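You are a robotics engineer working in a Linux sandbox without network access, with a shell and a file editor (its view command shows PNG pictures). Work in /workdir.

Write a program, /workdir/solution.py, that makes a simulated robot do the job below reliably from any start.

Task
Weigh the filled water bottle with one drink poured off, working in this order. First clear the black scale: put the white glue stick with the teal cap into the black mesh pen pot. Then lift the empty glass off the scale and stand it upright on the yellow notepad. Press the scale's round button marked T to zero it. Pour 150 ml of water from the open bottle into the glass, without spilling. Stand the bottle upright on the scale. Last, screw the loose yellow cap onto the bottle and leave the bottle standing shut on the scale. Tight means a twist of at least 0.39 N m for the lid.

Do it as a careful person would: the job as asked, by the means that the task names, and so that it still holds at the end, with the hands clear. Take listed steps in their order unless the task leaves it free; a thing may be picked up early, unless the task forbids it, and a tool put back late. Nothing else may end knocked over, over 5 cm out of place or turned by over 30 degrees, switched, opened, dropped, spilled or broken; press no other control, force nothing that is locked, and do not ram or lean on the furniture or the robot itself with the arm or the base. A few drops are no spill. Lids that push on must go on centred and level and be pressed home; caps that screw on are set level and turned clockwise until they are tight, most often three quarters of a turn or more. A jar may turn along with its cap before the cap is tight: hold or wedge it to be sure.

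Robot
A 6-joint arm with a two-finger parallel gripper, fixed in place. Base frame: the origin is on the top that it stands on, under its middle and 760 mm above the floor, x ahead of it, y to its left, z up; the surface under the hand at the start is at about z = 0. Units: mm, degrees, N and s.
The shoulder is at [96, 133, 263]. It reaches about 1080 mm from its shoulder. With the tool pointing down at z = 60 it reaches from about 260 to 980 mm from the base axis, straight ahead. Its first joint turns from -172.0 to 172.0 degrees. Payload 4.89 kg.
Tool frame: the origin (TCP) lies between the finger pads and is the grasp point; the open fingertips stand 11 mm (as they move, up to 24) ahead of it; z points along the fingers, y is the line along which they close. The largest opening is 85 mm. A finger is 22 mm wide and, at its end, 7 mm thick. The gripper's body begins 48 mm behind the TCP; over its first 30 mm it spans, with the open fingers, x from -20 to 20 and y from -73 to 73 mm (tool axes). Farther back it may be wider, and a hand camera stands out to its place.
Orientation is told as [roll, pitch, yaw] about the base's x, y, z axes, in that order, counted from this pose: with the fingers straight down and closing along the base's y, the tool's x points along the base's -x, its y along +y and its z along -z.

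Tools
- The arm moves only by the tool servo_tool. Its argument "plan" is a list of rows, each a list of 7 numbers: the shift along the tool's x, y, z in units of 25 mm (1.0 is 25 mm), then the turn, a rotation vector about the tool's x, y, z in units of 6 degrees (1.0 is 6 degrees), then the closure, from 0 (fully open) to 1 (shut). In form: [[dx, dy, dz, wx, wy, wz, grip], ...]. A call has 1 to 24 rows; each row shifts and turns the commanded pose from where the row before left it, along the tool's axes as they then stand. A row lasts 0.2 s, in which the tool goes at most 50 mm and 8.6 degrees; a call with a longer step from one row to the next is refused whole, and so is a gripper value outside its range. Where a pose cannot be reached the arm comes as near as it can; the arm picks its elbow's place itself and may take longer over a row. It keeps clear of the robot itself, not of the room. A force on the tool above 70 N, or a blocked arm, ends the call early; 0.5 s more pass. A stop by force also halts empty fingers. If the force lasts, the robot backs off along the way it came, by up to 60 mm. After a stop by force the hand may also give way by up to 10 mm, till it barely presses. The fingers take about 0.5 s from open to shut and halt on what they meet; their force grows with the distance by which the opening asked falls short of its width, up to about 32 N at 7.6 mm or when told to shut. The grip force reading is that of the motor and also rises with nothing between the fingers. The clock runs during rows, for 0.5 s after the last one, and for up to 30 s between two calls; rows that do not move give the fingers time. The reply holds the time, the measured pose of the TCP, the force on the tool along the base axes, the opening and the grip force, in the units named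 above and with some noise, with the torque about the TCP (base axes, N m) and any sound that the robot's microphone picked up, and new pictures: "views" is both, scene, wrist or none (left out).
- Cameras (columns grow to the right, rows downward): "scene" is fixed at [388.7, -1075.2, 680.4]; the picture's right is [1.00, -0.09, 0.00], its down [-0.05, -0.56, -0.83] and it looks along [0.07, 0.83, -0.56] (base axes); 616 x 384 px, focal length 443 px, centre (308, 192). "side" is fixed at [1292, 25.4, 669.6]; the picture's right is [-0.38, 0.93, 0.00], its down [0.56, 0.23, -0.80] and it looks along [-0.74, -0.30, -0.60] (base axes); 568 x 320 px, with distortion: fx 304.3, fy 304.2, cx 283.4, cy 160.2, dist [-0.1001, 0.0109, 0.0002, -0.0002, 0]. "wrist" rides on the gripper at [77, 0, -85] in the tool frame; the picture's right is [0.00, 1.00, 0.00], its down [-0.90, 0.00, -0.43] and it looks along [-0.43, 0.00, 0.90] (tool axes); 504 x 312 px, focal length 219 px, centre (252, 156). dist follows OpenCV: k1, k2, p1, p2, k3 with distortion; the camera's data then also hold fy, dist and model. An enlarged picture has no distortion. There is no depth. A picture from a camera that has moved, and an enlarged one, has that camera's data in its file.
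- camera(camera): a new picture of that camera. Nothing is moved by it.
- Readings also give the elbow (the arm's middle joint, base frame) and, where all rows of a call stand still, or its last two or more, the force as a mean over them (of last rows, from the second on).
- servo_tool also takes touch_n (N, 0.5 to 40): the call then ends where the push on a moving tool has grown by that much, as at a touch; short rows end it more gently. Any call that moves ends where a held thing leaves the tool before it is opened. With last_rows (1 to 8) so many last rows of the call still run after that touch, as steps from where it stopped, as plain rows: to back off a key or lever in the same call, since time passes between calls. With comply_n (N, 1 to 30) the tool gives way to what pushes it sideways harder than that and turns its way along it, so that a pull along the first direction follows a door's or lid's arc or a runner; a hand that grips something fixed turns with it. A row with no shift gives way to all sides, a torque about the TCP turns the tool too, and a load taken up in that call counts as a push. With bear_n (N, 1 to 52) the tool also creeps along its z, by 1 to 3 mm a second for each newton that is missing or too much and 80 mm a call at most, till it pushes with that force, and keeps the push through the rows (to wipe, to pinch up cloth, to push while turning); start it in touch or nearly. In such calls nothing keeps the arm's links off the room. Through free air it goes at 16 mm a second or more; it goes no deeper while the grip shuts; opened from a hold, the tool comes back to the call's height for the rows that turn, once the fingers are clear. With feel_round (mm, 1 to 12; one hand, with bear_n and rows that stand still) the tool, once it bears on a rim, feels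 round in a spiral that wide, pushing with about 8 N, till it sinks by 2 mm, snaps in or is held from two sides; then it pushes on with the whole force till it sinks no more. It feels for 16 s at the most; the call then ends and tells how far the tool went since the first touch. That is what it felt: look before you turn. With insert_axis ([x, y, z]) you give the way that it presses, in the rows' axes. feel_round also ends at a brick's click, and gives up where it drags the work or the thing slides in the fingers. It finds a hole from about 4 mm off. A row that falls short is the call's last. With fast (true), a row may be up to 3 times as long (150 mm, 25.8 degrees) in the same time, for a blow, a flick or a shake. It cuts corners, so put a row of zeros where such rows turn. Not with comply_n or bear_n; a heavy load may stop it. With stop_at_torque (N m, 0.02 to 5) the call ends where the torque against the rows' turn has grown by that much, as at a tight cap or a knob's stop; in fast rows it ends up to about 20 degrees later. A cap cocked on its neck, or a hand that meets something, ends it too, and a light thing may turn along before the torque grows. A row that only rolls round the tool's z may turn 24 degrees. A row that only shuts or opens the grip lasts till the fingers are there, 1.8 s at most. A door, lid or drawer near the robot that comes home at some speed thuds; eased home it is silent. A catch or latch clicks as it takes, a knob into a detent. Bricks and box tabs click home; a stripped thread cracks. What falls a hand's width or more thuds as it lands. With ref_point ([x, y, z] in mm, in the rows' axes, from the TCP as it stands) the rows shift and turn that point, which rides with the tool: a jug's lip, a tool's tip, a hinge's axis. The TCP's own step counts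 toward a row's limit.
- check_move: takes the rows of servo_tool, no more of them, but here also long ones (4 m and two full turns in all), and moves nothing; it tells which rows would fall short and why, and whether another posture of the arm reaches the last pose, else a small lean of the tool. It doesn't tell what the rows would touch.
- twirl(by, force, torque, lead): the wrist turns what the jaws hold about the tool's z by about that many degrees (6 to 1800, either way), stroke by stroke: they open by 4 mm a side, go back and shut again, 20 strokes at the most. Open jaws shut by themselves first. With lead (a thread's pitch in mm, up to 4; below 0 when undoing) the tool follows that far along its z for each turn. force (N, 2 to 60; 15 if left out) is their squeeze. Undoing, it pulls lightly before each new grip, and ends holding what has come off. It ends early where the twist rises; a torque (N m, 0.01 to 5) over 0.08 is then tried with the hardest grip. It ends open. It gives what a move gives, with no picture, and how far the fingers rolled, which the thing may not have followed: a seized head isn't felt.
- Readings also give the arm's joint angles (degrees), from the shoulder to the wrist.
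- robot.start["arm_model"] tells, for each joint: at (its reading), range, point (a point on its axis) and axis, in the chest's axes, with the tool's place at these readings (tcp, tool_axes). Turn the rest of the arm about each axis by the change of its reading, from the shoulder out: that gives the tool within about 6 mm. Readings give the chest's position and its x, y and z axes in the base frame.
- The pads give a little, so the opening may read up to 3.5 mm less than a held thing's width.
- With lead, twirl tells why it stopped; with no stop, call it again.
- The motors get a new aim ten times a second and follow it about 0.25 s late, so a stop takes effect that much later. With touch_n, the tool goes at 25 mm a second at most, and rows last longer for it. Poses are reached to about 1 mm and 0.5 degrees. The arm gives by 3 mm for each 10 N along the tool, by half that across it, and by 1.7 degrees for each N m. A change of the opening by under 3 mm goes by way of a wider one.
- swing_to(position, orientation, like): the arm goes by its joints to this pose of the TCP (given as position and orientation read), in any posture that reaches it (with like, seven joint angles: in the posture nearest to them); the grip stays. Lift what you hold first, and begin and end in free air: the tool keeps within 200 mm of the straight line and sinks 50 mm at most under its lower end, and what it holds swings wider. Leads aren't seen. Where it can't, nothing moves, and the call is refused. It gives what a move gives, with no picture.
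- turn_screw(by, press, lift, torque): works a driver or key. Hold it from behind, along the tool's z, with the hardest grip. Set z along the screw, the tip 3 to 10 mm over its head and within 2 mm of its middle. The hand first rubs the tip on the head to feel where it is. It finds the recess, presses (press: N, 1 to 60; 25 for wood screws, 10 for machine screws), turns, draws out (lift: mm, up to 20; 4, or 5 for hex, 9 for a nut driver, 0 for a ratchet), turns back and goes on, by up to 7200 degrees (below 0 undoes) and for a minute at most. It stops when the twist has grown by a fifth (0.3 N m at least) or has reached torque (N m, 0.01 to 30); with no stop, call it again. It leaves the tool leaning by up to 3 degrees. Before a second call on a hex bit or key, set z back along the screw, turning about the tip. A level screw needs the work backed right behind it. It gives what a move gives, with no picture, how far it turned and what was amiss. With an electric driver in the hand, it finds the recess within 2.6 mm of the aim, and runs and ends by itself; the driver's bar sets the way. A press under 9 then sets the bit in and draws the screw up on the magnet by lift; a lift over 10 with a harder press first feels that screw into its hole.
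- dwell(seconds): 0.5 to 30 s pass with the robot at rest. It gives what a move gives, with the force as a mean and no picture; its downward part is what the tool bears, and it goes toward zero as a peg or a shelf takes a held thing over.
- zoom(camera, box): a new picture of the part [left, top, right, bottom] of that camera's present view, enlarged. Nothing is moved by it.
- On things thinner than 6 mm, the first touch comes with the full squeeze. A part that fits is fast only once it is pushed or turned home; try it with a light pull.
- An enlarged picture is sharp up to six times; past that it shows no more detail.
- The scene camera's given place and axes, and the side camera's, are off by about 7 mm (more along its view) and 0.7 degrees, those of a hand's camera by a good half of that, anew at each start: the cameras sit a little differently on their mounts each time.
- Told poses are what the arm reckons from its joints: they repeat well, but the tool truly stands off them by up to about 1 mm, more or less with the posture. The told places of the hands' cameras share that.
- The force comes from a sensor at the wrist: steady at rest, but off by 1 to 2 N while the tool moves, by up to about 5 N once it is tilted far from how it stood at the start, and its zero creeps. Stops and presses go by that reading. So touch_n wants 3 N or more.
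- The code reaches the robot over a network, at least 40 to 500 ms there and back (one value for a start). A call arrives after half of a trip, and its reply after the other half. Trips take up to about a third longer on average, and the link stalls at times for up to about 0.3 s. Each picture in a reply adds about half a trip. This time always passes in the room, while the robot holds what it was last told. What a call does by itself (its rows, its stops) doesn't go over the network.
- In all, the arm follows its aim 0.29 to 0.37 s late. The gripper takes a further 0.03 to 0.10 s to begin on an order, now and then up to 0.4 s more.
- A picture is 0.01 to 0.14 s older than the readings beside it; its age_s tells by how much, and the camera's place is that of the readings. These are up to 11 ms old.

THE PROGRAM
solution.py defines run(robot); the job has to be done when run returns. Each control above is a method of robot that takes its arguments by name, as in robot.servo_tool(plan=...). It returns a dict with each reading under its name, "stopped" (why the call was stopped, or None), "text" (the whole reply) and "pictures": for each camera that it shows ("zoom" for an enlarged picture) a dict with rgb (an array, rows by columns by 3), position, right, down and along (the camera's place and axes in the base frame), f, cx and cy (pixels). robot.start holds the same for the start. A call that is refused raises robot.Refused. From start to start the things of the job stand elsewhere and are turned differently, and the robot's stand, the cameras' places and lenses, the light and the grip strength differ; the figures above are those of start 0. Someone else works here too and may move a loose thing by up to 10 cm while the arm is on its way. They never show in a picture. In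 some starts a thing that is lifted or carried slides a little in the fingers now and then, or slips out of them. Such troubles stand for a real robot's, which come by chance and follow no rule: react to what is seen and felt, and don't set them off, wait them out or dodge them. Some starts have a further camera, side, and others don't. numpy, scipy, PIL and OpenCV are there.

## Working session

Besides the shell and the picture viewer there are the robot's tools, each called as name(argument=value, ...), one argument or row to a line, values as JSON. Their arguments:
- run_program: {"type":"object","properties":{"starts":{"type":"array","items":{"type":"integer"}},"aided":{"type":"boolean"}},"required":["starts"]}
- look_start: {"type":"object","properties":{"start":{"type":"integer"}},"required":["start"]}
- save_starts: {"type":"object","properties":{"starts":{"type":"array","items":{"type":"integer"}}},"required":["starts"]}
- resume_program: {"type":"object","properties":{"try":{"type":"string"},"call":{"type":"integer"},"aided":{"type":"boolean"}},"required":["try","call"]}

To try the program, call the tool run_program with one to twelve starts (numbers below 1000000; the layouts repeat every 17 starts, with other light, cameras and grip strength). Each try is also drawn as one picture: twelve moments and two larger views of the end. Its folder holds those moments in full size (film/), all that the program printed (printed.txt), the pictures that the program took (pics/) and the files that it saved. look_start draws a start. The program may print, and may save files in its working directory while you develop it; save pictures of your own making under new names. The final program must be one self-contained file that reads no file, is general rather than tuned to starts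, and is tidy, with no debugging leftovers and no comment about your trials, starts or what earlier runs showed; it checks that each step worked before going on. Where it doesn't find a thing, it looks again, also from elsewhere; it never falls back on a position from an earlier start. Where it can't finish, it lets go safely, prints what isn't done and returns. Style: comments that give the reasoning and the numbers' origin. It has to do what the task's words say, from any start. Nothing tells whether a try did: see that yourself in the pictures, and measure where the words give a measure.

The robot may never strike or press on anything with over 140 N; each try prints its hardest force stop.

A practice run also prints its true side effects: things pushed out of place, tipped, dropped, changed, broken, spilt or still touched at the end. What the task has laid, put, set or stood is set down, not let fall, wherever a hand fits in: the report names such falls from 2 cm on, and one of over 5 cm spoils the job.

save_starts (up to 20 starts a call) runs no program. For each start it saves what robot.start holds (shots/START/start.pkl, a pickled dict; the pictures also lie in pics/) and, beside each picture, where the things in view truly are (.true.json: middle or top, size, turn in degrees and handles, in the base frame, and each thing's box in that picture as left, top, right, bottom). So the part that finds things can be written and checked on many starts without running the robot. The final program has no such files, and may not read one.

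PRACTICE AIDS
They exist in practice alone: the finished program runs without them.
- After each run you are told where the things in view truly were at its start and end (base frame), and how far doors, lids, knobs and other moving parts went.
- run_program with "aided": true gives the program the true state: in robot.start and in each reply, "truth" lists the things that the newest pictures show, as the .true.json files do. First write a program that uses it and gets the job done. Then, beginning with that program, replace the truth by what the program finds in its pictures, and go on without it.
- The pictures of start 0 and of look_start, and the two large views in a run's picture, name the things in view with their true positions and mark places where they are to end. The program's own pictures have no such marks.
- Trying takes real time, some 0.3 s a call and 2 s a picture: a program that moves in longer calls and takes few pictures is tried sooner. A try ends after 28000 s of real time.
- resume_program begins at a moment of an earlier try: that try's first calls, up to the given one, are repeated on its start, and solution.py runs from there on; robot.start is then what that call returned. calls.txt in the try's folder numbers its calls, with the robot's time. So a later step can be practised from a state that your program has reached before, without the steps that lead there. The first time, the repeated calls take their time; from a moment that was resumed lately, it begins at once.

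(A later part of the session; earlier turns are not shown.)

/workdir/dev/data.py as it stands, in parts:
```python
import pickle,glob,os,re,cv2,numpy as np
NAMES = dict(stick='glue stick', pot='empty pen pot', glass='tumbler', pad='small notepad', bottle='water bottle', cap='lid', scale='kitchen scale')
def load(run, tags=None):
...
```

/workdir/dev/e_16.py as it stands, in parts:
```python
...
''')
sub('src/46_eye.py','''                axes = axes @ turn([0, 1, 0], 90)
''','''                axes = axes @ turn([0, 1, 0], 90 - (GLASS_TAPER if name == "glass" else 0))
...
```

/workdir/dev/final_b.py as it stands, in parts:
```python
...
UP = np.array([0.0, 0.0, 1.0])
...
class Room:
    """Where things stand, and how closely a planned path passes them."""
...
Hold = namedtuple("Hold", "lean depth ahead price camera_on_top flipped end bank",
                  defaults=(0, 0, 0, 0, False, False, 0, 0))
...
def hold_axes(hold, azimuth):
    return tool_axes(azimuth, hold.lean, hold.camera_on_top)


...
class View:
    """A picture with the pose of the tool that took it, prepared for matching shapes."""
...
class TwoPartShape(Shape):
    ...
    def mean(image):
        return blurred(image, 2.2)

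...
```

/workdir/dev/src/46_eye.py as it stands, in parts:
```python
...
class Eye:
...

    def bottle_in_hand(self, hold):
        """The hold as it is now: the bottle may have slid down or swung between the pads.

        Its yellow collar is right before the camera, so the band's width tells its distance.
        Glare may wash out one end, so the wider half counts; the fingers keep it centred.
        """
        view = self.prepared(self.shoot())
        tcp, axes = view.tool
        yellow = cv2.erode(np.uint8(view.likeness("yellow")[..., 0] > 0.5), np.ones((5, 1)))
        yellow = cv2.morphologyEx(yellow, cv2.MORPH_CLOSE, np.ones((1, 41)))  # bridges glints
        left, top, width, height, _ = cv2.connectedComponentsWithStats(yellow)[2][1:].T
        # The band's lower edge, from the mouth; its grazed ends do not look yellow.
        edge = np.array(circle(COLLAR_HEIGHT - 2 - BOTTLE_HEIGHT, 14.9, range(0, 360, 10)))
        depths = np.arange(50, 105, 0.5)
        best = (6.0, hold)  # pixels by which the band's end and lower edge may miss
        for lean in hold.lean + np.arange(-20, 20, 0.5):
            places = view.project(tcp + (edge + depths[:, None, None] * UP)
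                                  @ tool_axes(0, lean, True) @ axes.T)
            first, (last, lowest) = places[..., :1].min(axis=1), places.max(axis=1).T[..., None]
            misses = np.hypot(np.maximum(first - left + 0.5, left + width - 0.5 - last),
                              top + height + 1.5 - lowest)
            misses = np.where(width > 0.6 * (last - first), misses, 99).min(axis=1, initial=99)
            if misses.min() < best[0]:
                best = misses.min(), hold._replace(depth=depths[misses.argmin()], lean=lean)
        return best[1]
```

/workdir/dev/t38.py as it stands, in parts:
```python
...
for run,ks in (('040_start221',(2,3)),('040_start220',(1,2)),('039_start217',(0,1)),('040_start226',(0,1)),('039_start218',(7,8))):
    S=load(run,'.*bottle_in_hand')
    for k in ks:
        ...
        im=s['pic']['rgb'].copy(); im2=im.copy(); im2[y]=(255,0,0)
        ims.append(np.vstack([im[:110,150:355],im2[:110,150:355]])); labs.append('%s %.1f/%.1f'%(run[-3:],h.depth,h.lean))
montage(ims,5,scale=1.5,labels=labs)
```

View /workdir/v/m.png

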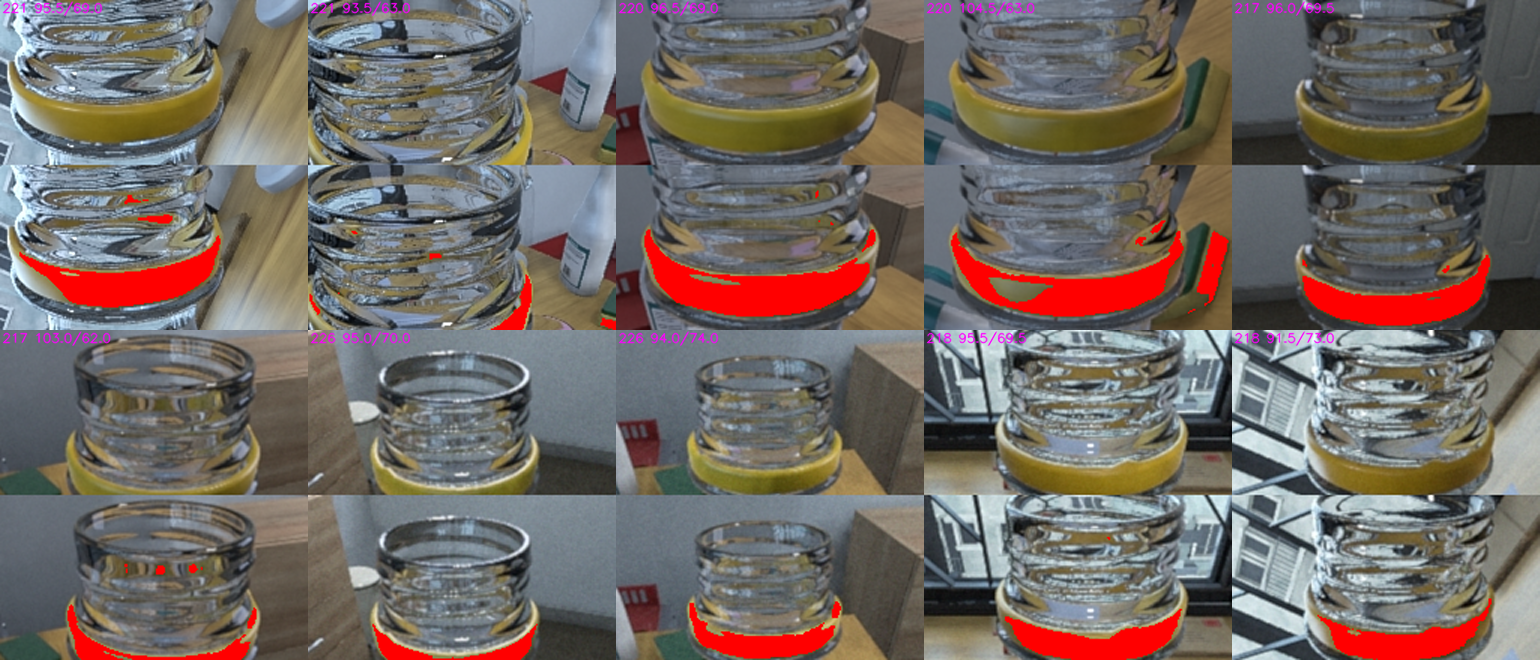

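```bash
cd /workdir/dev; cat > t39.py <<'EOF'
from data import *
exec(open('offl.py').read())
import sys,types,inspect
src=open('src/46_eye.py').read(); i=src.index('    def bottle_in_hand'); old=src[i:]
def variant(pen):
    new=old.replace('''np.maximum(first - left + 0.5, left + width - 0.5 - last)''','''np.minimum(abs(first - left + 0.5), abs(left + width - 0.5 - last))''').replace('''min(axis=1, initial=99)''','''min(axis=1, initial=99) + %g * abs(lean - hold.lean)'''%pen).replace('(6.0, hold)','(%g, hold)'%(6+pen*5))
    g=dict(globals()); exec('class E(Eye):\n'+new,g); return g['E']
V=[Eye,variant(0.15),variant(0.3)]
runs=sorted(os.path.basename(os.path.dirname(f)) for f in glob.glob('/workdir/runs/0[234]*/shots.pkl'))
n=0;E=[]
for run in runs:
    try: S=load(run,'.*bottle_in_hand')
    except Exception: continue
    for k,s in enumerate(S):
        out=[]
        for C in V:
            eye=C.__new__(C); eye.room=Room(); eye.wood=s['wood']; eye.mount=s['mount']; eye.arm=types.SimpleNamespace(width=s['width'])
            eye.shoot=lambda: View(s['pic'],s['pose'])
            h=eye.bottle_in_hand(Hold(*s['hold'])); out.append((h.depth,h.lean))
        t=s['truth'].get('water bottle') if 'water bottle' in s['seen'] else None; tr=''
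        hold=Hold(*s['hold'])
        if t:
            axis=s['pose'][1]@hold_axes(hold,0).T@UP
            d=106.5+(np.array(t['centre'])-s['pose'][0])@axis; tr='true depth %.1f tilt %s (axis %.1f)'%(d,t.get('tilt'),math.degrees(math.acos(axis[2])))
            E.append([o[0]-d for o in out])
        n+=1
        if np.ptp(out,axis=0).max()>2.4: print(run,k,'hold',hold.depth,hold.lean,*['%.1f/%.1f'%o for o in out],tr)
E=np.array(E); print(n,len(E),E.mean(0),E.std(0),np.abs(E).max(0))
EOF
timeout 570 python3 t39.py
```

```text
022_start1 1 hold 95.0 70 95.0/70.0 90.0/73.5 90.0/73.5 true depth 93.4 tilt 1 (axis 0.4)
022_start1 3 hold 95.0 70 95.5/69.0 91.0/72.5 91.0/72.5 true depth 94.1 tilt 0 (axis 0.4)
022_start2 0 hold 95.0 70 96.5/69.5 92.5/73.0 96.5/69.5 true depth 95.5 tilt 1 (axis 0.6)
022_start2 1 hold 95.0 70 96.5/69.5 92.5/73.0 96.5/69.5 true depth 94.8 tilt 1 (axis 0.1)
022_start2 3 hold 95.0 70 96.0/69.0 93.0/71.5 93.0/71.5 true depth 95.2 tilt 1 (axis 0.3)
022_start5 0 hold 95.0 70 96.5/68.5 90.5/75.0 96.0/69.0 true depth 95.1 tilt 1 (axis 0.2)
022_start5 1 hold 95.0 70 97.0/68.0 93.5/71.5 93.5/71.5 true depth 94.4 tilt 1 (axis 0.2)
022_start5 3 hold 95.0 70 96.5/68.5 90.5/75.0 96.5/68.5 true depth 94.9 tilt 1 (axis 0.2)
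023_start29 2 hold 95.0 70 94.0/70.5 91.0/74.5 94.0/70.5 
023_start29 3 hold 95.0 70 92.5/73.0 90.5/75.5 92.5/73.0 
023_start30 1 hold 95.0 70 93.5/57.5 75.5/66.0 75.5/66.0 
023_start30 2 hold 93.5 57.5 76.0/65.5 73.5/67.0 76.0/65.5 
023_start34 0 hold 95.0 70 98.0/67.0 92.0/72.0 92.0/72.0 
023_start34 3 hold 95.0 70 94.5/70.0 91.0/73.0 94.5/70.0 
023_start35 0 hold 95.0 70 96.5/68.0 94.0/70.5 94.0/70.5 
023_start35 2 hold 95.0 70 97.5/67.5 97.5/67.5 95.0/69.5 
024_start10 0 hold 95.0 80 85.5/78.0 81.0/84.5 85.0/79.0 true depth 84.6 tilt 0 (axis 0.1)
024_start31 0 hold 95.0 70 96.0/69.0 93.0/72.0 96.0/69.0 true depth 94.7 tilt 1 (axis 0.4)
024_start31 1 hold 95.0 70 96.5/68.5 93.0/72.0 93.0/72.0 true depth 94.7 tilt 0 (axis 0.1)
024_start31 3 hold 95.0 70 96.5/68.5 91.5/73.5 96.5/68.5 true depth 94.6 tilt 0 (axis 0.2)
024_start4 0 hold 95.0 70 103.5/64.0 93.0/72.0 93.0/72.0 true depth 95.3 tilt 1 (axis 0.4)
025_start14 0 hold 95.0 70 95.5/69.0 92.5/72.0 92.5/72.0 true depth 93.7 tilt 1 (axis 0.1)
025_start14 1 hold 95.0 70 96.0/68.5 91.5/73.0 91.5/73.0 true depth 93.6 tilt 0 (axis 0.1)
025_start14 3 hold 95.0 70 96.0/68.5 91.5/73.0 91.5/73.0 true depth 93.5 tilt 0 (axis 0.1)
025_start14 5 hold 95.0 70 96.0/68.5 91.0/73.5 91.0/73.5 true depth 94.2 tilt 1 (axis 0.0)
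025_start25 7 hold 91.5 72.0 90.0/70.0 90.0/70.0 87.0/73.0 true depth 89.7 tilt 0 (axis 0.0)
025_start30 2 hold 95.0 70 92.5/66.5 83.5/75.0 92.5/66.5 true depth 89.3 tilt 63 (axis 62.9)
025_start30 4 hold 95.0 70 92.5/66.5 83.0/76.0 92.5/66.5 true depth 88.9 tilt 63 (axis 63.0)
025_start30 5 hold 95.0 70 92.0/66.5 87.5/70.5 87.5/70.5 true depth 89.9 tilt 1 (axis 0.4)
025_start9 3 hold 73.0 69.0 72.5/64.5 60.0/71.5 60.0/71.5 true depth 69.5 tilt 1 (axis 0.5)
026_start110 0 hold 95.0 80 53.0/75.5 50.5/78.0 50.5/78.0 true depth 54.1 tilt 3 (axis 0.4)
026_start110 11 hold 95.0 80 92.5/77.5 91.0/80.5 91.0/80.5 true depth 91.3 tilt 63 (axis 62.6)
026_start110 12 hold 95.0 80 92.0/78.0 90.5/81.0 90.5/81.0 true depth 91.3 tilt 1 (axis 0.3)
026_start110 13 hold 95.0 80 92.5/77.5 91.0/80.5 91.0/80.5 true depth 91.2 tilt 63 (axis 63.1)
026_start110 19 hold 95.0 80 90.0/77.0 87.5/81.5 87.5/81.5 true depth 89.1 tilt 2 (axis 0.4)
026_start110 21 hold 95.0 80 89.5/78.0 88.0/80.5 88.0/80.5 true depth 89.5 tilt 2 (axis 0.2)
027_start110 2 hold 95.0 70 96.5/68.0 93.5/71.5 93.5/71.0 true depth 94.2 tilt 63 (axis 62.8)
027_start114 2 hold 95.0 70 97.5/68.0 97.5/68.0 94.5/71.0 true depth 94.7 tilt 63 (axis 63.1)
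030_start15 1 hold 95.0 70 104.5/57.5 91.0/64.5 91.0/64.5 true depth 89.0 tilt 3 (axis 0.4)
030_start15 3 hold 90.0 65.0 84.0/56.5 55.5/70.5 56.0/70.0 true depth 77.8 tilt 2 (axis 0.2)
030_start2 2 hold 95.0 70 95.0/68.5 92.0/71.0 92.0/71.0 true depth 94.1 tilt 63 (axis 63.0)
039_start213 0 hold 95.0 70 95.5/70.0 93.0/72.5 95.5/70.0 
039_start213 1 hold 95.0 70 90.0/68.0 87.5/70.0 87.5/70.0 
039_start213 3 hold 95.0 70 90.0/68.0 87.0/70.5 87.0/70.5 
039_start213 4 hold 95.0 70 90.5/67.5 80.0/77.5 90.5/67.5 
039_start213 5 hold 95.0 70 89.5/68.5 87.0/70.5 87.0/70.5 
039_start214 0 hold 95.0 70 96.5/68.5 93.0/72.0 93.0/72.0 
039_start214 1 hold 95.0 70 96.5/68.0 92.5/72.5 92.5/72.5 
039_start214 3 hold 95.0 70 96.5/68.0 93.5/71.5 93.5/71.5 
039_start215 2 hold 95.0 70 96.0/68.5 96.0/68.5 93.0/71.0 
039_start217 1 hold 95.0 70 103.0/62.0 90.0/70.5 90.0/70.5 
039_start219 1 hold 95.0 70 96.5/69.0 91.0/74.5 96.0/69.5 
039_start219 2 hold 95.0 70 96.5/69.0 93.5/72.0 94.0/71.5 
040_start220 2 hold 95.0 70 104.5/63.0 96.5/69.0 96.5/69.0 
040_start221 0 hold 95.0 70 95.5/69.0 92.5/72.0 92.5/72.0 
040_start221 3 hold 95.0 70 93.5/63.0 86.0/67.5 86.0/67.5 
040_start223 3 hold 86.0 69.0 88.5/67.0 83.0/71.0 83.0/71.0 
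040_start227 2 hold 95.0 70 96.5/68.0 92.5/72.0 92.5/72.0 
040_start227 4 hold 95.0 70 96.0/68.5 92.0/73.0 96.0/68.5 
274 163 [2.47942181 1.25549543 1.55304144] [8.01913984 8.44206405 8.33833574] [40.22115574 40.22115574 40.22115574]
```

```bash
cd /workdir/dev; ls; wc -l src/*.py; ls ../runs | tail -20; cat build.sh
```

```text
a.out
b.out
base0.py
build.sh
cfg_.py
data.py
devlog.py
disp.py
e1.py
e2.py
e3.py
e4.py
e5.py
e6.py
e7.py
e8.py
e_1.py
e_10.py
e_11.py
e_12.py
e_13.py
e_14.py
e_15.py
e_16.py
e_17.py
e_18.py
e_19.py
e_2.py
e_20.py
e_3.py
e_4.py
e_5.py
e_6.py
e_7.py
e_8.py
e_9.py
ed.py
exp_head.py
eye_truth.py
favg.pkl
final_a.py
final_b.py
hooks.py
inj.py
lint.py
mkresume.py
offl.py
p1.py
pourlib.py
r_.py
refcal.pkl
refcal.py
s1.py
s10.py
s11.py
s12.py
s13.py
s14.py
s15.py
s16.py
s17.py
s18.py
s2.py
s20.py
s21.py
s22.py
s23.py
s3.py
s4.py
s5.py
s6.py
s7.py
s8.py
s9.py
slides.py
src
src_old3
src_old4
src_old5
src_old6
src_old7
src_old8
summ.py
t1.py
t10.py
t11.py
t12.py
t13.py
t14.py
t15.py
t16.py
t17.py
t18.py
t19.py
t2.py
t20.py
t21.py
t22.py
t23.py
t24.py
t25.py
t26.py
t27.py
t28.py
t29.py
t3.py
t30.py
t31.py
t32.py
t33.py
t34.py
t35.py
t36.py
t37.py
t38.py
t39.py
t4.new
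t4.new2
t4.new3
t4.new4
t4.new5
t4.new6
t4.out
t4.py
t5.py
t6.py
t7.py
t8.new
t8.py
t9.py
tr.py
tri.py
tw.py
v1.py
v2.py
v3.py
v4.py
v5.py
v6.py
vz.py
w1.py
w10.py
w2.py
w3.py
w4.py
w5.py
w6.py
w7.py
w8.py
w9.py
x1.py
x10.py
x11.py
x2.py
x3.py
x4.py
x5.py
x6.py
x7.py
x8.py
x9.py
   92 src/10_geometry.py
   34 src/15_things.py
  116 src/20_kin.py
   85 src/25_room.py
  222 src/27_paths.py
  240 src/28_ways.py
  110 src/30_arm.py
   96 src/40_views.py
  247 src/42_shapes.py
   64 src/44_stereo.py
  232 src/46_eye.py
  221 src/50_porter.py
  239 src/60_job.py
 1998 total
038_start1
038_start12
038_start3
038_start7
039_start212
039_start213
039_start214
039_start215
039_start216
039_start217
039_start218
039_start219
040_start220
040_start221
040_start222
040_start223
040_start224
040_start225
040_start226
040_start227
#!/bin/bash
# usage: build.sh dev|final [extra hook files]
cd /workdir/dev
if [ "$1" = final ]; then cat src/*.py > ../solution.py
else shift; cat src/*.py hooks.py "$@" > ../solution.py; fi
python3 -m py_compile ../solution.py && wc -l ../solution.py; rm -rf ../__pycache__
```

```bash
cd /workdir/dev; cat src/46_eye.py
```

```text
# --------------------------------------------------------------------------
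# Looking
# --------------------------------------------------------------------------

class Lost(Trouble):
    """A thing is not to be seen where it was, nor near there."""


Sighting = namedtuple("Sighting", "foot turn tilt belief")


def row_of_views(first, last, count, azimuth, lean=0):
    """Tool poses side by side, given by the camera's (x, y), with the hand above all things."""
    axes = tool_axes(azimuth, lean)
    return [(at_height(place, 510) - axes @ [77, 0, -85], axes)
            for place in np.linspace(first, last, count)]


# The desk's free strip lies to the robot's right. It is seen from both sides, since a tall thing
# hides a small one. Two more rows look outward, for tall things such as a lamp.
OUTWARD_ROWS = [row_of_views((525, -164), (565, -276), 3, 20, 50),
                row_of_views((602, -351), (700, -420), 3, 55, 50)]
DESK_ROWS = [row_of_views((740, -420), (290, -420), 7, 90),
             row_of_views((390, -200), (720, -170), 4, -90)]
OTHER_ROWS = [row_of_views((670, -150), (600, -430), 3, 0),
              row_of_views((160, -500), (440, -120), 4, -20)]
DESK = ((50, 1150), (-560, 200))  # the part of it that the arm could reach, as x and y ranges
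LANDMARKS = ("scale", "pad", "pot")  # large and plain enough to be found with a tilted camera
NUDGE = 115.0  # things may be moved by up to 100 mm while the arm is on its way
ROLL = 150.0   # how far from under the hand a fallen thing is looked for first


class Eye:
    """Takes pictures and keeps the room up to date from them."""

    def __init__(self, arm, room):
        self.arm, self.room, self.wood = arm, room, None
        told, (position, axes) = arm.reading["pictures"]["wrist"], arm.pose
        camera = np.transpose([told["right"], told["down"], told["along"]])
        self.mount = (axes.T @ (told["position"] - position),
                      Rotation.from_matrix(axes.T @ camera).as_matrix())

    # ---- pictures ----

    def shoot(self, box=None):
        if box is None:
            self.arm.call("camera", camera="wrist")
        else:
            self.arm.call("zoom", camera="wrist", box=box)
        return View(self.arm.reading["pictures"]["wrist" if box is None else "zoom"], self.arm.pose)

    def prepared(self, view, load=()):
        view.wood = self.wood
        view.mount(self.mount)
        view.hide(finger_parts(self.arm.width))
        if len(load):
            view.hide([np.vstack([ball[:3] + 0.8 * ball[3] * CUBE for ball in load])])
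        return view

    def enlarged(self, view, point, half, load=()):
        """Views for a close look: the given one, and if it gains anything an enlargement."""
        size = np.array(view.free.shape[::-1])
        reach = size / size[1] * max(half * view.f / np.linalg.norm(point - view.position), 30)
        if reach[1] > 0.4 * size[1]:
            return [view]
        middle = np.clip(view.project(point), reach + 1, size - reach - 1)
        return [view, self.prepared(self.shoot([*map(float, middle - reach),
                                                *map(float, middle + reach)]), load)]

    # ---- the camera's true seat ----

    def calibrate(self, views):
        """Find the wood's colour, and the camera's place from where it sees the open fingers.

        The told place is off by several mm, but the glass leaves the fingers 3 mm a side.
        In the mean of several views the fingers stay sharp and the room melts away.
        """
        colours = np.vstack([view.colours[:150:2, ::2].reshape(-1, 3) for view in views])
        self.wood = np.median(colours[colours[:, 1] > np.percentile(colours[:, 1], 90) - 0.2], 0)
        mean = View({"rgb": np.mean([view.rgb for view in views], axis=0), "f": views[0].f,
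                     "cx": views[0].middle[0] + 0.5, "cy": views[0].middle[1] + 0.5},
                    (np.zeros(3), np.eye(3)))
        mean.mount(self.mount)

        def poses(points):  # a shift in the camera's axes, and a roll about its line of sight
            roll = np.outer(points[:, 3], mean.axes[:, 2])
            return points[:, :3] @ mean.axes.T, Rotation.from_rotvec(roll, degrees=True).as_matrix()

        point, belief = FINGERS.best_pose([mean], poses, ((-14, 14), (-14, 14), (-20, 20), (0, 0)),
                                          (1.5, 1.5, 2, 0.8))
        if belief >= 1:
            (shift,), (spin,) = poses(point[None])
            self.mount = spin.T @ (self.mount[0] - shift), spin.T @ self.mount[1]

    def level(self, one_side, other_side):
        """Take out the camera's tilt, which shifts things opposite ways in opposite views."""
        for _ in range(3):
            pairs = [[self.find(name, views, self.room.feet[name], 9)
                      for views in (one_side, other_side)]
                     for name in LANDMARKS if name in self.room.feet]
            misses = [a.foot - b.foot for a, b in pairs if min(a.belief, b.belief) > 0.8]
            if not misses:
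                return
            view = one_side[0]
            right, down, _ = view.axes.T @ np.median(misses, axis=0) / 2 / view.tool[0][2]
            # Turning about the TCP leaves the fingers where they were seen.
            spin = Rotation.from_rotvec(self.mount[1] @ [down, -right, 0]).as_matrix()
            self.mount = spin @ self.mount[0], spin @ self.mount[1]
            for view in one_side + other_side:
                view.mount(self.mount)

    # ---- finding things ----

    def find_tilted(self, name, tilt, views, ranges):
        """The best Sighting of a thing with a given tilt, within x and y ranges."""
        def poses(points):
            feet = np.c_[points[:, :2], self.room.ground(name, points[:, :2], tilt)]
            axes = Rotation.from_euler("z", points[:, 2], degrees=True).as_matrix()
            if tilt == 90:
                radius, length = SIZES[name]
                axes = axes @ turn([0, 1, 0], 90 - (GLASS_TAPER if name == "glass" else 0))
                feet += radius * UP - length / 2 * axes[:, :, 2]
            return feet, axes

        shape = FALLEN[name][tilt] if tilt else SHAPES[name]
        if tilt == 90 or shape.turns:
            # From close by a thing's ends may look alike, so a known bearing is only refined.
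            known = self.room.turns.get(name)
            bearings = (0, shape.turns or 360) if known is None else (known - 70, known + 70)
            steps = (5, 5, 15) if tilt else (6 * shape.grain, 6 * shape.grain, 10)
        else:
            bearings, steps = (0, 0), (3, 3, 0)
        point, belief = shape.best_pose(views, poses, (*ranges, bearings), steps)
        foot = at_height(point, self.room.ground(name, point[None, :2], tilt)[0])
        return Sighting(foot, point[2] if steps[2] else None, tilt, belief)

    def find(self, name, views, around=None, reach=NUDGE):
        """The best Sighting of a thing near a place, or anywhere on the desk."""
        ranges = DESK if around is None else [(c - reach, c + reach) for c in around[:2]]
        # A lying glass is too faint to be told from all else on the desk, but it does not roll far.
        may_lie = name in self.room.upset and (name != "glass" or around is not None)
        tilts = [0, *FALLEN.get(name, ())] if may_lie else [0]
        return max((self.find_tilted(name, tilt, views, ranges) for tilt in tilts),
                   key=lambda seen: seen.belief)

    def note(self, name, seen):
        room = self.room
        room.feet[name], room.turns[name], room.tilts[name] = seen.foot, seen.turn, seen.tilt

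    def find_all(self, views, names):
        """Look for each thing where it is expected, then everywhere; returns those not found."""
        missing = []
        for name in names:
            expected = self.room.feet.get(name)
            if expected is None and name in ("stick", "glass"):
                expected = self.room.feet.get("scale")
            seen = self.find(name, views, expected, ROLL if name in self.room.upset else NUDGE)
            if seen.belief < 1 and expected is not None:
                seen = self.find(name, views)
            if seen.belief < 1:
                missing.append(name)
            else:
                self.note(name, seen)
        return missing

    def check(self, name, load=()):
        """Look closely at one thing from where the hand is, and note it; returns the views."""
        wide, before = self.prepared(self.shoot(), load), self.room.feet[name]
        height, half = SHAPES[name].focus
        # Where a thing was seen before, less evidence will do than anywhere else. That keeps
        # a faint one from losing to a look-alike, such as the desk's edge.
        guesses = [(self.find(name, [wide], before, reach), least)
                   for reach, least in ((6, 0.85), (NUDGE, 1.0))]
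        for guess, least in sorted(guesses, key=lambda pair: -pair[0].belief / pair[1]):
            middle = guess.foot + (middle_height(name, guess.tilt) if guess.tilt else height) * UP
            views = self.enlarged(wide, middle, half, load)
            seen = self.find(name, views, guess.foot, 6)
            if seen.belief >= least:
                self.note(name, seen)
                return views
        raise Lost(f"the {name} is not where it was")

    def stick_in_pot(self, views):
        """Whether most views show teal at one point inside the pot, however the stick leans."""
        inside = self.room.feet["pot"] + [[
            point for height in range(15, 90, 10) for radius in (0, 12, 20, 27)
            for point in circle(height, radius, range(0, 360, 20))]]
        teal, seen = sum(sample(view.likeness("teal"), view.project(inside)) for view in views)[0].T
        return np.sort(teal / (seen + 0.25))[-3] > 0.4

    def water_in_glass(self, load):
        """Millilitres in the glass, from how far the water lies under the rim."""
        close, foot = self.check("glass", load)[-1:], self.room.feet["glass"]

        def upright(shifts):
            return foot + shifts, np.tile(np.eye(3), (len(shifts), 1, 1))

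        (x, y, _), _ = RIM.best_pose(close, upright, ((-2, 2), (-2, 2), (0, 0)), (1, 1, 0))
        # Lower than 30 mm the glass's floor shows, which would pass for water.
        level, belief = WATER.best_pose(close, lambda levels: upright((x, y, 0) + levels * UP),
                                        [(30, GLASS_HEIGHT - 15)], [1])
        if belief < 1:
            raise Lost("no water is to be seen in the glass")
        return (level[0] - GLASS_FLOOR) * GLASS_BORE

    def bottle_in_hand(self, hold):
        """The hold as it is now: the bottle may have slid down or swung between the pads.

        Its yellow collar is right before the camera, so the band's width tells its distance.
        Glare may wash out one end, so the wider half counts; the fingers keep it centred.
        """
        view = self.prepared(self.shoot())
        tcp, axes = view.tool
        yellow = cv2.erode(np.uint8(view.likeness("yellow")[..., 0] > 0.5), np.ones((5, 1)))
        yellow = cv2.morphologyEx(yellow, cv2.MORPH_CLOSE, np.ones((1, 41)))  # bridges glints
        left, top, width, height, _ = cv2.connectedComponentsWithStats(yellow)[2][1:].T
        # The band's lower edge, from the mouth; its grazed ends do not look yellow.
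        edge = np.array(circle(COLLAR_HEIGHT - 2 - BOTTLE_HEIGHT, 14.9, range(0, 360, 10)))
        depths = np.arange(50, 105, 0.5)
        best = (6.0, hold)  # pixels by which the band's end and lower edge may miss
        for lean in hold.lean + np.arange(-20, 20, 0.5):
            places = view.project(tcp + (edge + depths[:, None, None] * UP)
                                  @ tool_axes(0, lean, True) @ axes.T)
            first, (last, lowest) = places[..., :1].min(axis=1), places.max(axis=1).T[..., None]
            misses = np.hypot(np.maximum(first - left + 0.5, left + width - 0.5 - last),
                              top + height + 1.5 - lowest)
            misses = np.where(width > 0.6 * (last - first), misses, 99).min(axis=1, initial=99)
            if misses.min() < best[0]:
                best = misses.min(), hold._replace(depth=depths[misses.argmin()], lean=lean)
        return best[1]
```

```bash
cd /workdir/dev; ./build.sh final; python3 lint.py; awk 'length>100' ../solution.py; cat src/10_geometry.py src/15_things.py src/20_kin.py src/25_room.py
```

```text
1998 ../solution.py
unused run
unused local cap_load hold
"""Clear and zero a scale, pour 150 ml from a bottle, stand it on the scale and screw it shut.

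Things are found by laying their known shapes over pictures of the wrist camera. Each carry is
planned as a whole against a ball model of the arm, each target is looked at again just before it
is touched, and each load is set down by feel. After a slip or a miss the hand is freed, the desk
is searched afresh and the step is begun again. Units are mm, degrees, N and s, in the base frame.
"""

import contextlib
import itertools
import math
from collections import namedtuple

import cv2
import numpy as np
from scipy.spatial import cKDTree
from scipy.spatial.transform import Rotation

UP = np.array([0.0, 0.0, 1.0])
CUBE = np.array(list(itertools.product((-1.0, 1.0), repeat=3)))
FINGERS_DOWN = np.diag([-1.0, 1.0, -1.0])  # tool axes at roll = pitch = yaw = 0


class Trouble(Exception):
    """A step could not be done; the text says why."""


# --------------------------------------------------------------------------
# Geometry. A pose is (position, axes); a path is (positions, axes) as arrays.
# --------------------------------------------------------------------------

def turn(axis, degrees):
    axis = np.asarray(axis, float)
    return Rotation.from_rotvec(axis / np.linalg.norm(axis) * math.radians(degrees)).as_matrix()


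def heading(degrees):
    return np.array([math.cos(math.radians(degrees)), math.sin(math.radians(degrees)), 0.0])


def bearing(vector):
    return math.degrees(math.atan2(vector[1], vector[0]))


def wrap(degrees):
    return (degrees + 180.0) % 360.0 - 180.0


def at_height(point, z):
    return np.array([point[0], point[1], z], float)


def apart(a, b):
    """Horizontal distance."""
    return math.hypot(a[0] - b[0], a[1] - b[1])


def tool_axes(azimuth, lean, camera_on_top=False):
    """Fingers leaning `lean` degrees from straight down towards `azimuth`, closing level."""
    axes = turn(UP, azimuth) @ turn([0, 1, 0], -lean) @ FINGERS_DOWN
    return axes @ turn(UP, 180) if camera_on_top else axes


def straight(start, end, step=12.0):
    """Path along a straight line, turning the short way, sampled every `step` mm or 3 degrees."""
    spin = Rotation.from_matrix(start[1].T @ end[1]).as_rotvec()
    count = max(np.linalg.norm(end[0] - start[0]) / step, np.degrees(np.linalg.norm(spin)) / 3)
    share = np.linspace(0, 1, int(count) + 2)[:, None]
    return (start[0] + share * (end[0] - start[0]),
            start[1] @ Rotation.from_rotvec(share * spin).as_matrix())


def chain(*paths):
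    return np.concatenate([p[0] for p in paths]), np.concatenate([p[1] for p in paths])


def through(*poses):
    return chain(*[straight(a, b) for a, b in zip(poses, poses[1:])])


def backwards(path):
    return path[0][::-1], path[1][::-1]


def pose_of(path, index):
    return path[0][index], path[1][index]


def shifted(pose, by):
    return pose[0] + by, pose[1]


# --------------------------------------------------------------------------
# The things of the job: their make, in mm. Where they are comes from pictures alone.
# Each is given by its foot: the point under its middle, on whatever it rests on.
# --------------------------------------------------------------------------

STICK_RADIUS, STICK_HEIGHT, STICK_CAP = 12.4, 97.0, 40.0
POT_RADIUS, POT_HEIGHT, POT_FLOOR = 40.0, 98.0, 4.0
GLASS_RADIUS, GLASS_HEIGHT, GLASS_TAPER = 39.0, 92.0, 2.7  # the last in degrees
GLASS_FLOOR, GLASS_BORE = 14.4, 3.8  # the second in ml for each mm of water
PAD_SIZE, PAD_HEIGHT = (105.0, 127.0), 8.0  # its yellow sheet, without the binding
SCALE_SIZE, SCALE_HEIGHT = (167.0, 216.0), 18.0  # its top, inside the rounded edge
# Places on the scale, from its middle: to the right and away from someone who reads it.
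PAN, BUTTON, DISPLAY = (0.0, 18.0), (55.0, -86.0), (0.0, -86.0)
DISPLAY_SIZE, BUTTON_HEIGHT = (61.0, 25.0), 21.0
CAP_RADIUS, CAP_HEIGHT = 16.0, 13.0
BOTTLE_HEIGHT, LIP_RADIUS = 213.0, 13.0
COLLAR_RADIUS, COLLAR_HEIGHT = 15.5, 199.6  # the yellow ring under the thread
CAP_TOP = BOTTLE_HEIGHT + 4.3  # over the bottle's foot, once the cap is screwed down
BOTTLE_OUTLINE = np.array([(0, 32), (140, 32), (190, 16.5), (202, 16.5), (203, 14), (213, 14)])

# Upright cylinders (radius, height) that enclose each thing, for the collision tests.
BULK = {"stick": [(13, STICK_HEIGHT)], "pot": [(41, POT_HEIGHT + 4)], "cap": [(17, CAP_HEIGHT)],
        "glass": [(41, GLASS_HEIGHT)], "bottle": [(33, 165), (22, 190), (18, BOTTLE_HEIGHT + 4)]}
# Mean radius and length of the things that may be taken up again after a fall.
SIZES = {"stick": (STICK_RADIUS, STICK_HEIGHT), "glass": (37.5, GLASS_HEIGHT),
         "cap": (CAP_RADIUS, CAP_HEIGHT)}


def middle_height(name, tilt):
    """A thing's tilt is 0 when it stands, 90 when it lies and 180 when it is upside down."""
    radius, length = SIZES[name]
    return radius if tilt == 90 else length / 2


# --------------------------------------------------------------------------
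# The arm's kinematics and shape. Lengths are those of robot.start["arm_model"].
# Joints: base, shoulder, elbow, wrist 1, wrist 2, wrist 3, in degrees as read.
# --------------------------------------------------------------------------

SHOULDER = np.array([60.0, 0.0, 263.0])  # where the first two axes cross
UPPER_ARM, FOREARM, WRIST_SIDE, WRIST_LINK, HAND = 425.0, 392.0, 134.0, 100.0, 242.0
# The model's ranges, a few degrees short of each end, and short of the stretched elbow.
JOINT_LOW = np.array([-165.0, -90.0, 10.0, -60.0, -165.0, -171.0])
JOINT_HIGH = np.array([165.0, 107.0, 158.0, 268.0, 165.0, 171.0])
WRIST_LOCK = 0.25  # sine of wrist 2 below which wrists 1 and 3 line up and would spin


def arm_frames(joints):
    """Points and directions of the links for an array of joint sets."""
    q1, q2, q3, q4, q5, q6 = np.radians(np.atleast_2d(joints)).T[:, :, None]
    out = np.hstack([np.cos(q1), np.sin(q1), 0 * q1])
    left = np.cross(UP, out)

    def in_plane(angle):
        return out * np.sin(angle) + UP * np.cos(angle)

    elbow = SHOULDER + UPPER_ARM * in_plane(q2)
    wrist1 = elbow + FOREARM * in_plane(q2 + q3)
    link = in_plane(q2 + q3 - q4 + np.pi / 2)
    z = in_plane(q2 + q3 - q4 + np.pi) * np.sin(q5) + left * np.cos(q5)
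    x = -link * np.cos(q6) - np.cross(z, link) * np.sin(q6)
    tcp = wrist1 + WRIST_SIDE * left + WRIST_LINK * link + HAND * z
    return dict(left=left, elbow=elbow, wrist1=wrist1, link=link, tcp=tcp,
                axes=np.stack([x, np.cross(z, x), z], axis=2))


def solve_joints(path, flipped):
    """Joint sets (elbow up) along a path, or None if the arm cannot follow it smoothly.

    With the wrist as at the start the arm reaches farthest with the fingers down. Flipped,
    wrist 1 is above the hand, so the hand can lie level close to the desk.
    """
    tcp, axes = np.reshape(path[0], (-1, 3)), np.reshape(path[1], (-1, 3, 3))
    x, z = axes[:, :, 0], axes[:, :, 2]
    centre = tcp - HAND * z - SHOULDER
    radius = np.hypot(centre[:, 0], centre[:, 1])
    if radius.min() < WRIST_SIDE + 40:
        return None
    q1 = np.arctan2(centre[:, 1], centre[:, 0]) - np.arcsin(WRIST_SIDE / radius)
    out = np.stack([np.cos(q1), np.sin(q1), 0 * q1], axis=1)
    sign = -1.0 if flipped else 1.0
    q5 = sign * np.arccos(np.clip(np.sum(z * np.cross(UP, out), axis=1), -1, 1))
    pitch = np.arctan2(-sign * z[:, 2], sign * np.sum(z * out, axis=1))
    link = out * np.sin(pitch)[:, None] + UP * np.cos(pitch)[:, None]
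    wrist1 = centre - WRIST_LINK * link
    ahead, high = np.sum(wrist1 * out, axis=1), wrist1[:, 2]
    bend = (ahead ** 2 + high ** 2 - UPPER_ARM ** 2 - FOREARM ** 2) / (2 * UPPER_ARM * FOREARM)
    if np.abs(bend).max() > 1 or np.abs(np.sin(q5)).min() < WRIST_LOCK:
        return None
    q3 = np.arccos(bend)
    q2 = np.arctan2(ahead, high) - np.arctan2(FOREARM * np.sin(q3), UPPER_ARM + FOREARM * bend)
    q6 = np.arctan2(-np.sum(x * np.cross(z, link), axis=1), -np.sum(x * link, axis=1))
    joints = np.degrees(np.stack([q1, q2, q3, q2 + q3 + np.pi / 2 - pitch, q5, q6], axis=1))
    joints[:, 3] = (joints[:, 3] + 76) % 360 - 76  # the gap in its range lies at -76
    jumps = len(joints) > 1 and np.abs(np.diff(joints, axis=0)).max() > 25
    return None if jumps or (joints < JOINT_LOW).any() or (joints > JOINT_HIGH).any() else joints


def fingertip(opening):
    """How far the tips stand ahead of the TCP: they swing on 57 mm links, from 11 to 24 mm."""
    return math.sqrt(57.0 ** 2 - (opening / 2 - 6) ** 2) - 33.3


# Where each part begins in the row of balls that arm_balls gives.
AT_ELBOW, AT_WRIST_1, AT_WRIST_2, AT_CAMERA, AT_GRIPPER, AT_FINGERS = 4, 14, 18, 25, 27, 32
TIP_RADIUS = 7.0  # of the two balls in each fingertip
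# Parts that can meet, and the gap between their balls at which the robot stops for itself. The
# camera may come nearer, since its ball and the wrist's are both some 15 mm too large.
OWN_PARTS = [(np.s_[:AT_ELBOW], np.s_[AT_WRIST_2:], 15),
             (np.s_[AT_ELBOW:AT_WRIST_1], np.s_[AT_GRIPPER:], 12),
             (np.s_[AT_WRIST_1:AT_WRIST_2], np.s_[AT_GRIPPER:], 5),
             (np.s_[AT_ELBOW:AT_WRIST_2], np.s_[AT_CAMERA:AT_GRIPPER], -33)]


def hand_balls(opening):
    """Balls (x, y, z, radius; tool axes) round the last link, the camera and the gripper."""
    tip, half = fingertip(opening), opening / 2
    balls = [(0, 0, z, 43) for z in (-268, -236, -204, -172)]
    balls += [(83, 0, -95, 21), (55, 0, -108, 13), (0, 0, -140, 43), (0, 0, -108, 43),
              (0, 0, -70, 25), (-42, 0, -100, 20), (-42, 0, -122, 20)]
    for side in (-1, 1):
        balls += [(x, side * (half + 3), tip - 6, TIP_RADIUS) for x in (-5, 5)]
        balls += [(0, side * (half + 5), tip - 20, 12), (0, side * (half + 8), tip - 38, 15),
                  (0, side * (half / 2 + 31), tip - 60, 20), (0, side * 50, -72, 24)]
    return np.array(balls, float)


def arm_balls(joints, carried):
    """Centres (set, ball, 3) and radii of the arm's links and of balls that ride on the tool."""
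    f = arm_frames(joints)
    side = f["wrist1"] + WRIST_SIDE * f["left"]
    links = [(SHOULDER + (f["elbow"] - SHOULDER) * s + 138 * f["left"], radius)
             for s, radius in ((0, 72), (0.25, 64), (0.5, 64), (0.75, 64))]
    links += [(f["elbow"] + s * f["left"], 72) for s in (0, 70, 140)]
    links += [(f["elbow"] + (f["wrist1"] - f["elbow"]) * s, 54) for s in np.arange(1, 8) / 8]
    links += [(f["elbow"] + (f["wrist1"] - f["elbow"]) * 1.04, 58)]
    links += [(f["wrist1"] + s * f["left"], 52) for s in (-20, 30, 80)]
    links += [(side + s * f["link"], 50) for s in (-20, 20, 60)]
    riding = f["tcp"][:, None] + np.einsum("nij,mj->nmi", f["axes"], carried[:, :3])
    return (np.concatenate([np.stack([c for c, _ in links], axis=1), riding], axis=1),
            np.concatenate([[r for _, r in links], carried[:, 3]]))


def own_gap(centres, radii):
    """How far the arm is from stopping for itself, for each set of balls."""
    return np.min([(np.linalg.norm(centres[:, a, None] - centres[:, None, b], axis=-1)
                    - radii[a, None] - radii[b]).min(axis=(1, 2)) - stop
                   for a, b, stop in OWN_PARTS], axis=0)


class Room:
    """Where things stand, and how closely a planned path passes them."""

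    # The robot's own column and the mast on its stand, as (x, y, radius, top), and the stand.
    FIXED = [(60, 0, 85, 330), (-81, -160, 45, 1500)]
    STAND_MIDDLE, STAND_HALF = np.array([15.0, -22.0, 50.0]), np.array([150.0, 170.0, 50.0])
    WINDOW = 250.0  # y of the window's grille, which the elbow nears when the arm folds back

    def __init__(self):
        self.feet = {}       # thing -> its foot
        self.turns = {}      # thing -> bearing of its shorter side, or of its top if it lies
        self.tilts = {}      # thing -> its tilt
        self.upset = set()   # things that may have fallen over
        self.spares = []     # places on the desk at which a thing can be taken up anew
        self.clutter = None  # search tree of points on everything else that stands up

    def on_scale(self, place, height):
        yaw = self.turns["scale"]
        return (at_height(self.feet["scale"], height)
                + place[0] * heading(yaw) + place[1] * heading(yaw + 90))

    def cap_on_bottle(self):
        return self.feet["cap"][2] > BOTTLE_HEIGHT - CAP_HEIGHT

    def within(self, name, size, places):
        """Whether (x, y) places lie on the scale or the pad, given its size."""
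        yaw = self.turns[name]
        local = (places - self.feet[name][:2]) @ turn(UP, yaw)[:2, :2]
        return (np.abs(local) <= np.divide(size, 2)).all(axis=-1)

    def ground(self, name, places, tilt):
        """The height at which a thing would rest at (x, y) places; NaN where another stands."""
        heights = np.zeros(len(places))
        if name in BULK:
            for base, size, height in (("scale", SCALE_SIZE, SCALE_HEIGHT),
                                       ("pad", PAD_SIZE, PAD_HEIGHT)):
                if base in self.feet:
                    heights[self.within(base, size, places)] = height
        if name == "glass":  # their rims and walls look like its own
            for other in {"pot", "bottle"} & set(self.feet):
                heights[np.linalg.norm(places - self.feet[other][:2], axis=1) < 55] = np.nan
        if name == "cap" and "bottle" in self.feet:
            bottle = self.feet["bottle"]
            heights[np.linalg.norm(places - bottle[:2], axis=1) < 25] = (
                np.nan if tilt else bottle[2] + CAP_TOP - CAP_HEIGHT)
        return heights

    def gaps(self, centres, radii, ignore):
        """Distance of each ball from the nearest obstacle above the desk."""
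        box = np.abs(centres - self.STAND_MIDDLE) - self.STAND_HALF
        gap = np.linalg.norm(np.maximum(box, 0), axis=-1) + np.minimum(box.max(axis=-1), 0)
        gap = np.minimum(gap, self.WINDOW - centres[..., 1])
        standing = [(foot[0], foot[1], radius, foot[2] + height)
                    for name, foot in self.feet.items() if name not in ignore
                    for radius, height in BULK.get(name, ())]
        for x, y, radius, top in standing + self.FIXED:
            side = np.hypot(centres[..., 0] - x, centres[..., 1] - y) - radius
            over = centres[..., 2] - top
            gap = np.minimum(gap, np.hypot(np.maximum(side, 0), np.maximum(over, 0))
                             + np.minimum(np.maximum(side, over), 0))
        if self.clutter is not None:
            gap = np.minimum(gap, self.clutter.query(centres, distance_upper_bound=115)[0])
        return gap - radii

    def clearance(self, path, flipped, opening, load=(), ignore=()):
        """Least gap at each pose of a path in mm; minus infinity if the arm cannot follow it.

        `load` holds balls round a carried thing. Only the links and the gripper's body are
        tested against the desk itself, since fingers and load are meant to go down to it.
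        """
        joints = solve_joints(path, flipped)
        if joints is None:
            return np.array([-math.inf])
        carried = np.vstack([hand_balls(opening), np.reshape(load, (-1, 4))])
        centres, radii = arm_balls(joints, carried)
        gaps = np.min([self.gaps(centres[:, AT_ELBOW:], radii[AT_ELBOW:], ignore).min(axis=1),
                       (centres[:, :AT_FINGERS, 2] - radii[:AT_FINGERS]).min(axis=1),
                       3 * own_gap(centres, radii)], axis=0)  # known far better than the room
        if "scale" in self.feet:  # beside it, the fingertips would catch on its edge
            tips = centres[:, AT_FINGERS:][:, radii[AT_FINGERS:] == TIP_RADIUS]
            caught = self.within("scale", np.add(SCALE_SIZE, 24), tips[..., :2])
            gaps[(caught & (tips[..., 2] - TIP_RADIUS < SCALE_HEIGHT)).any(axis=1)] = -1
        return gaps
```

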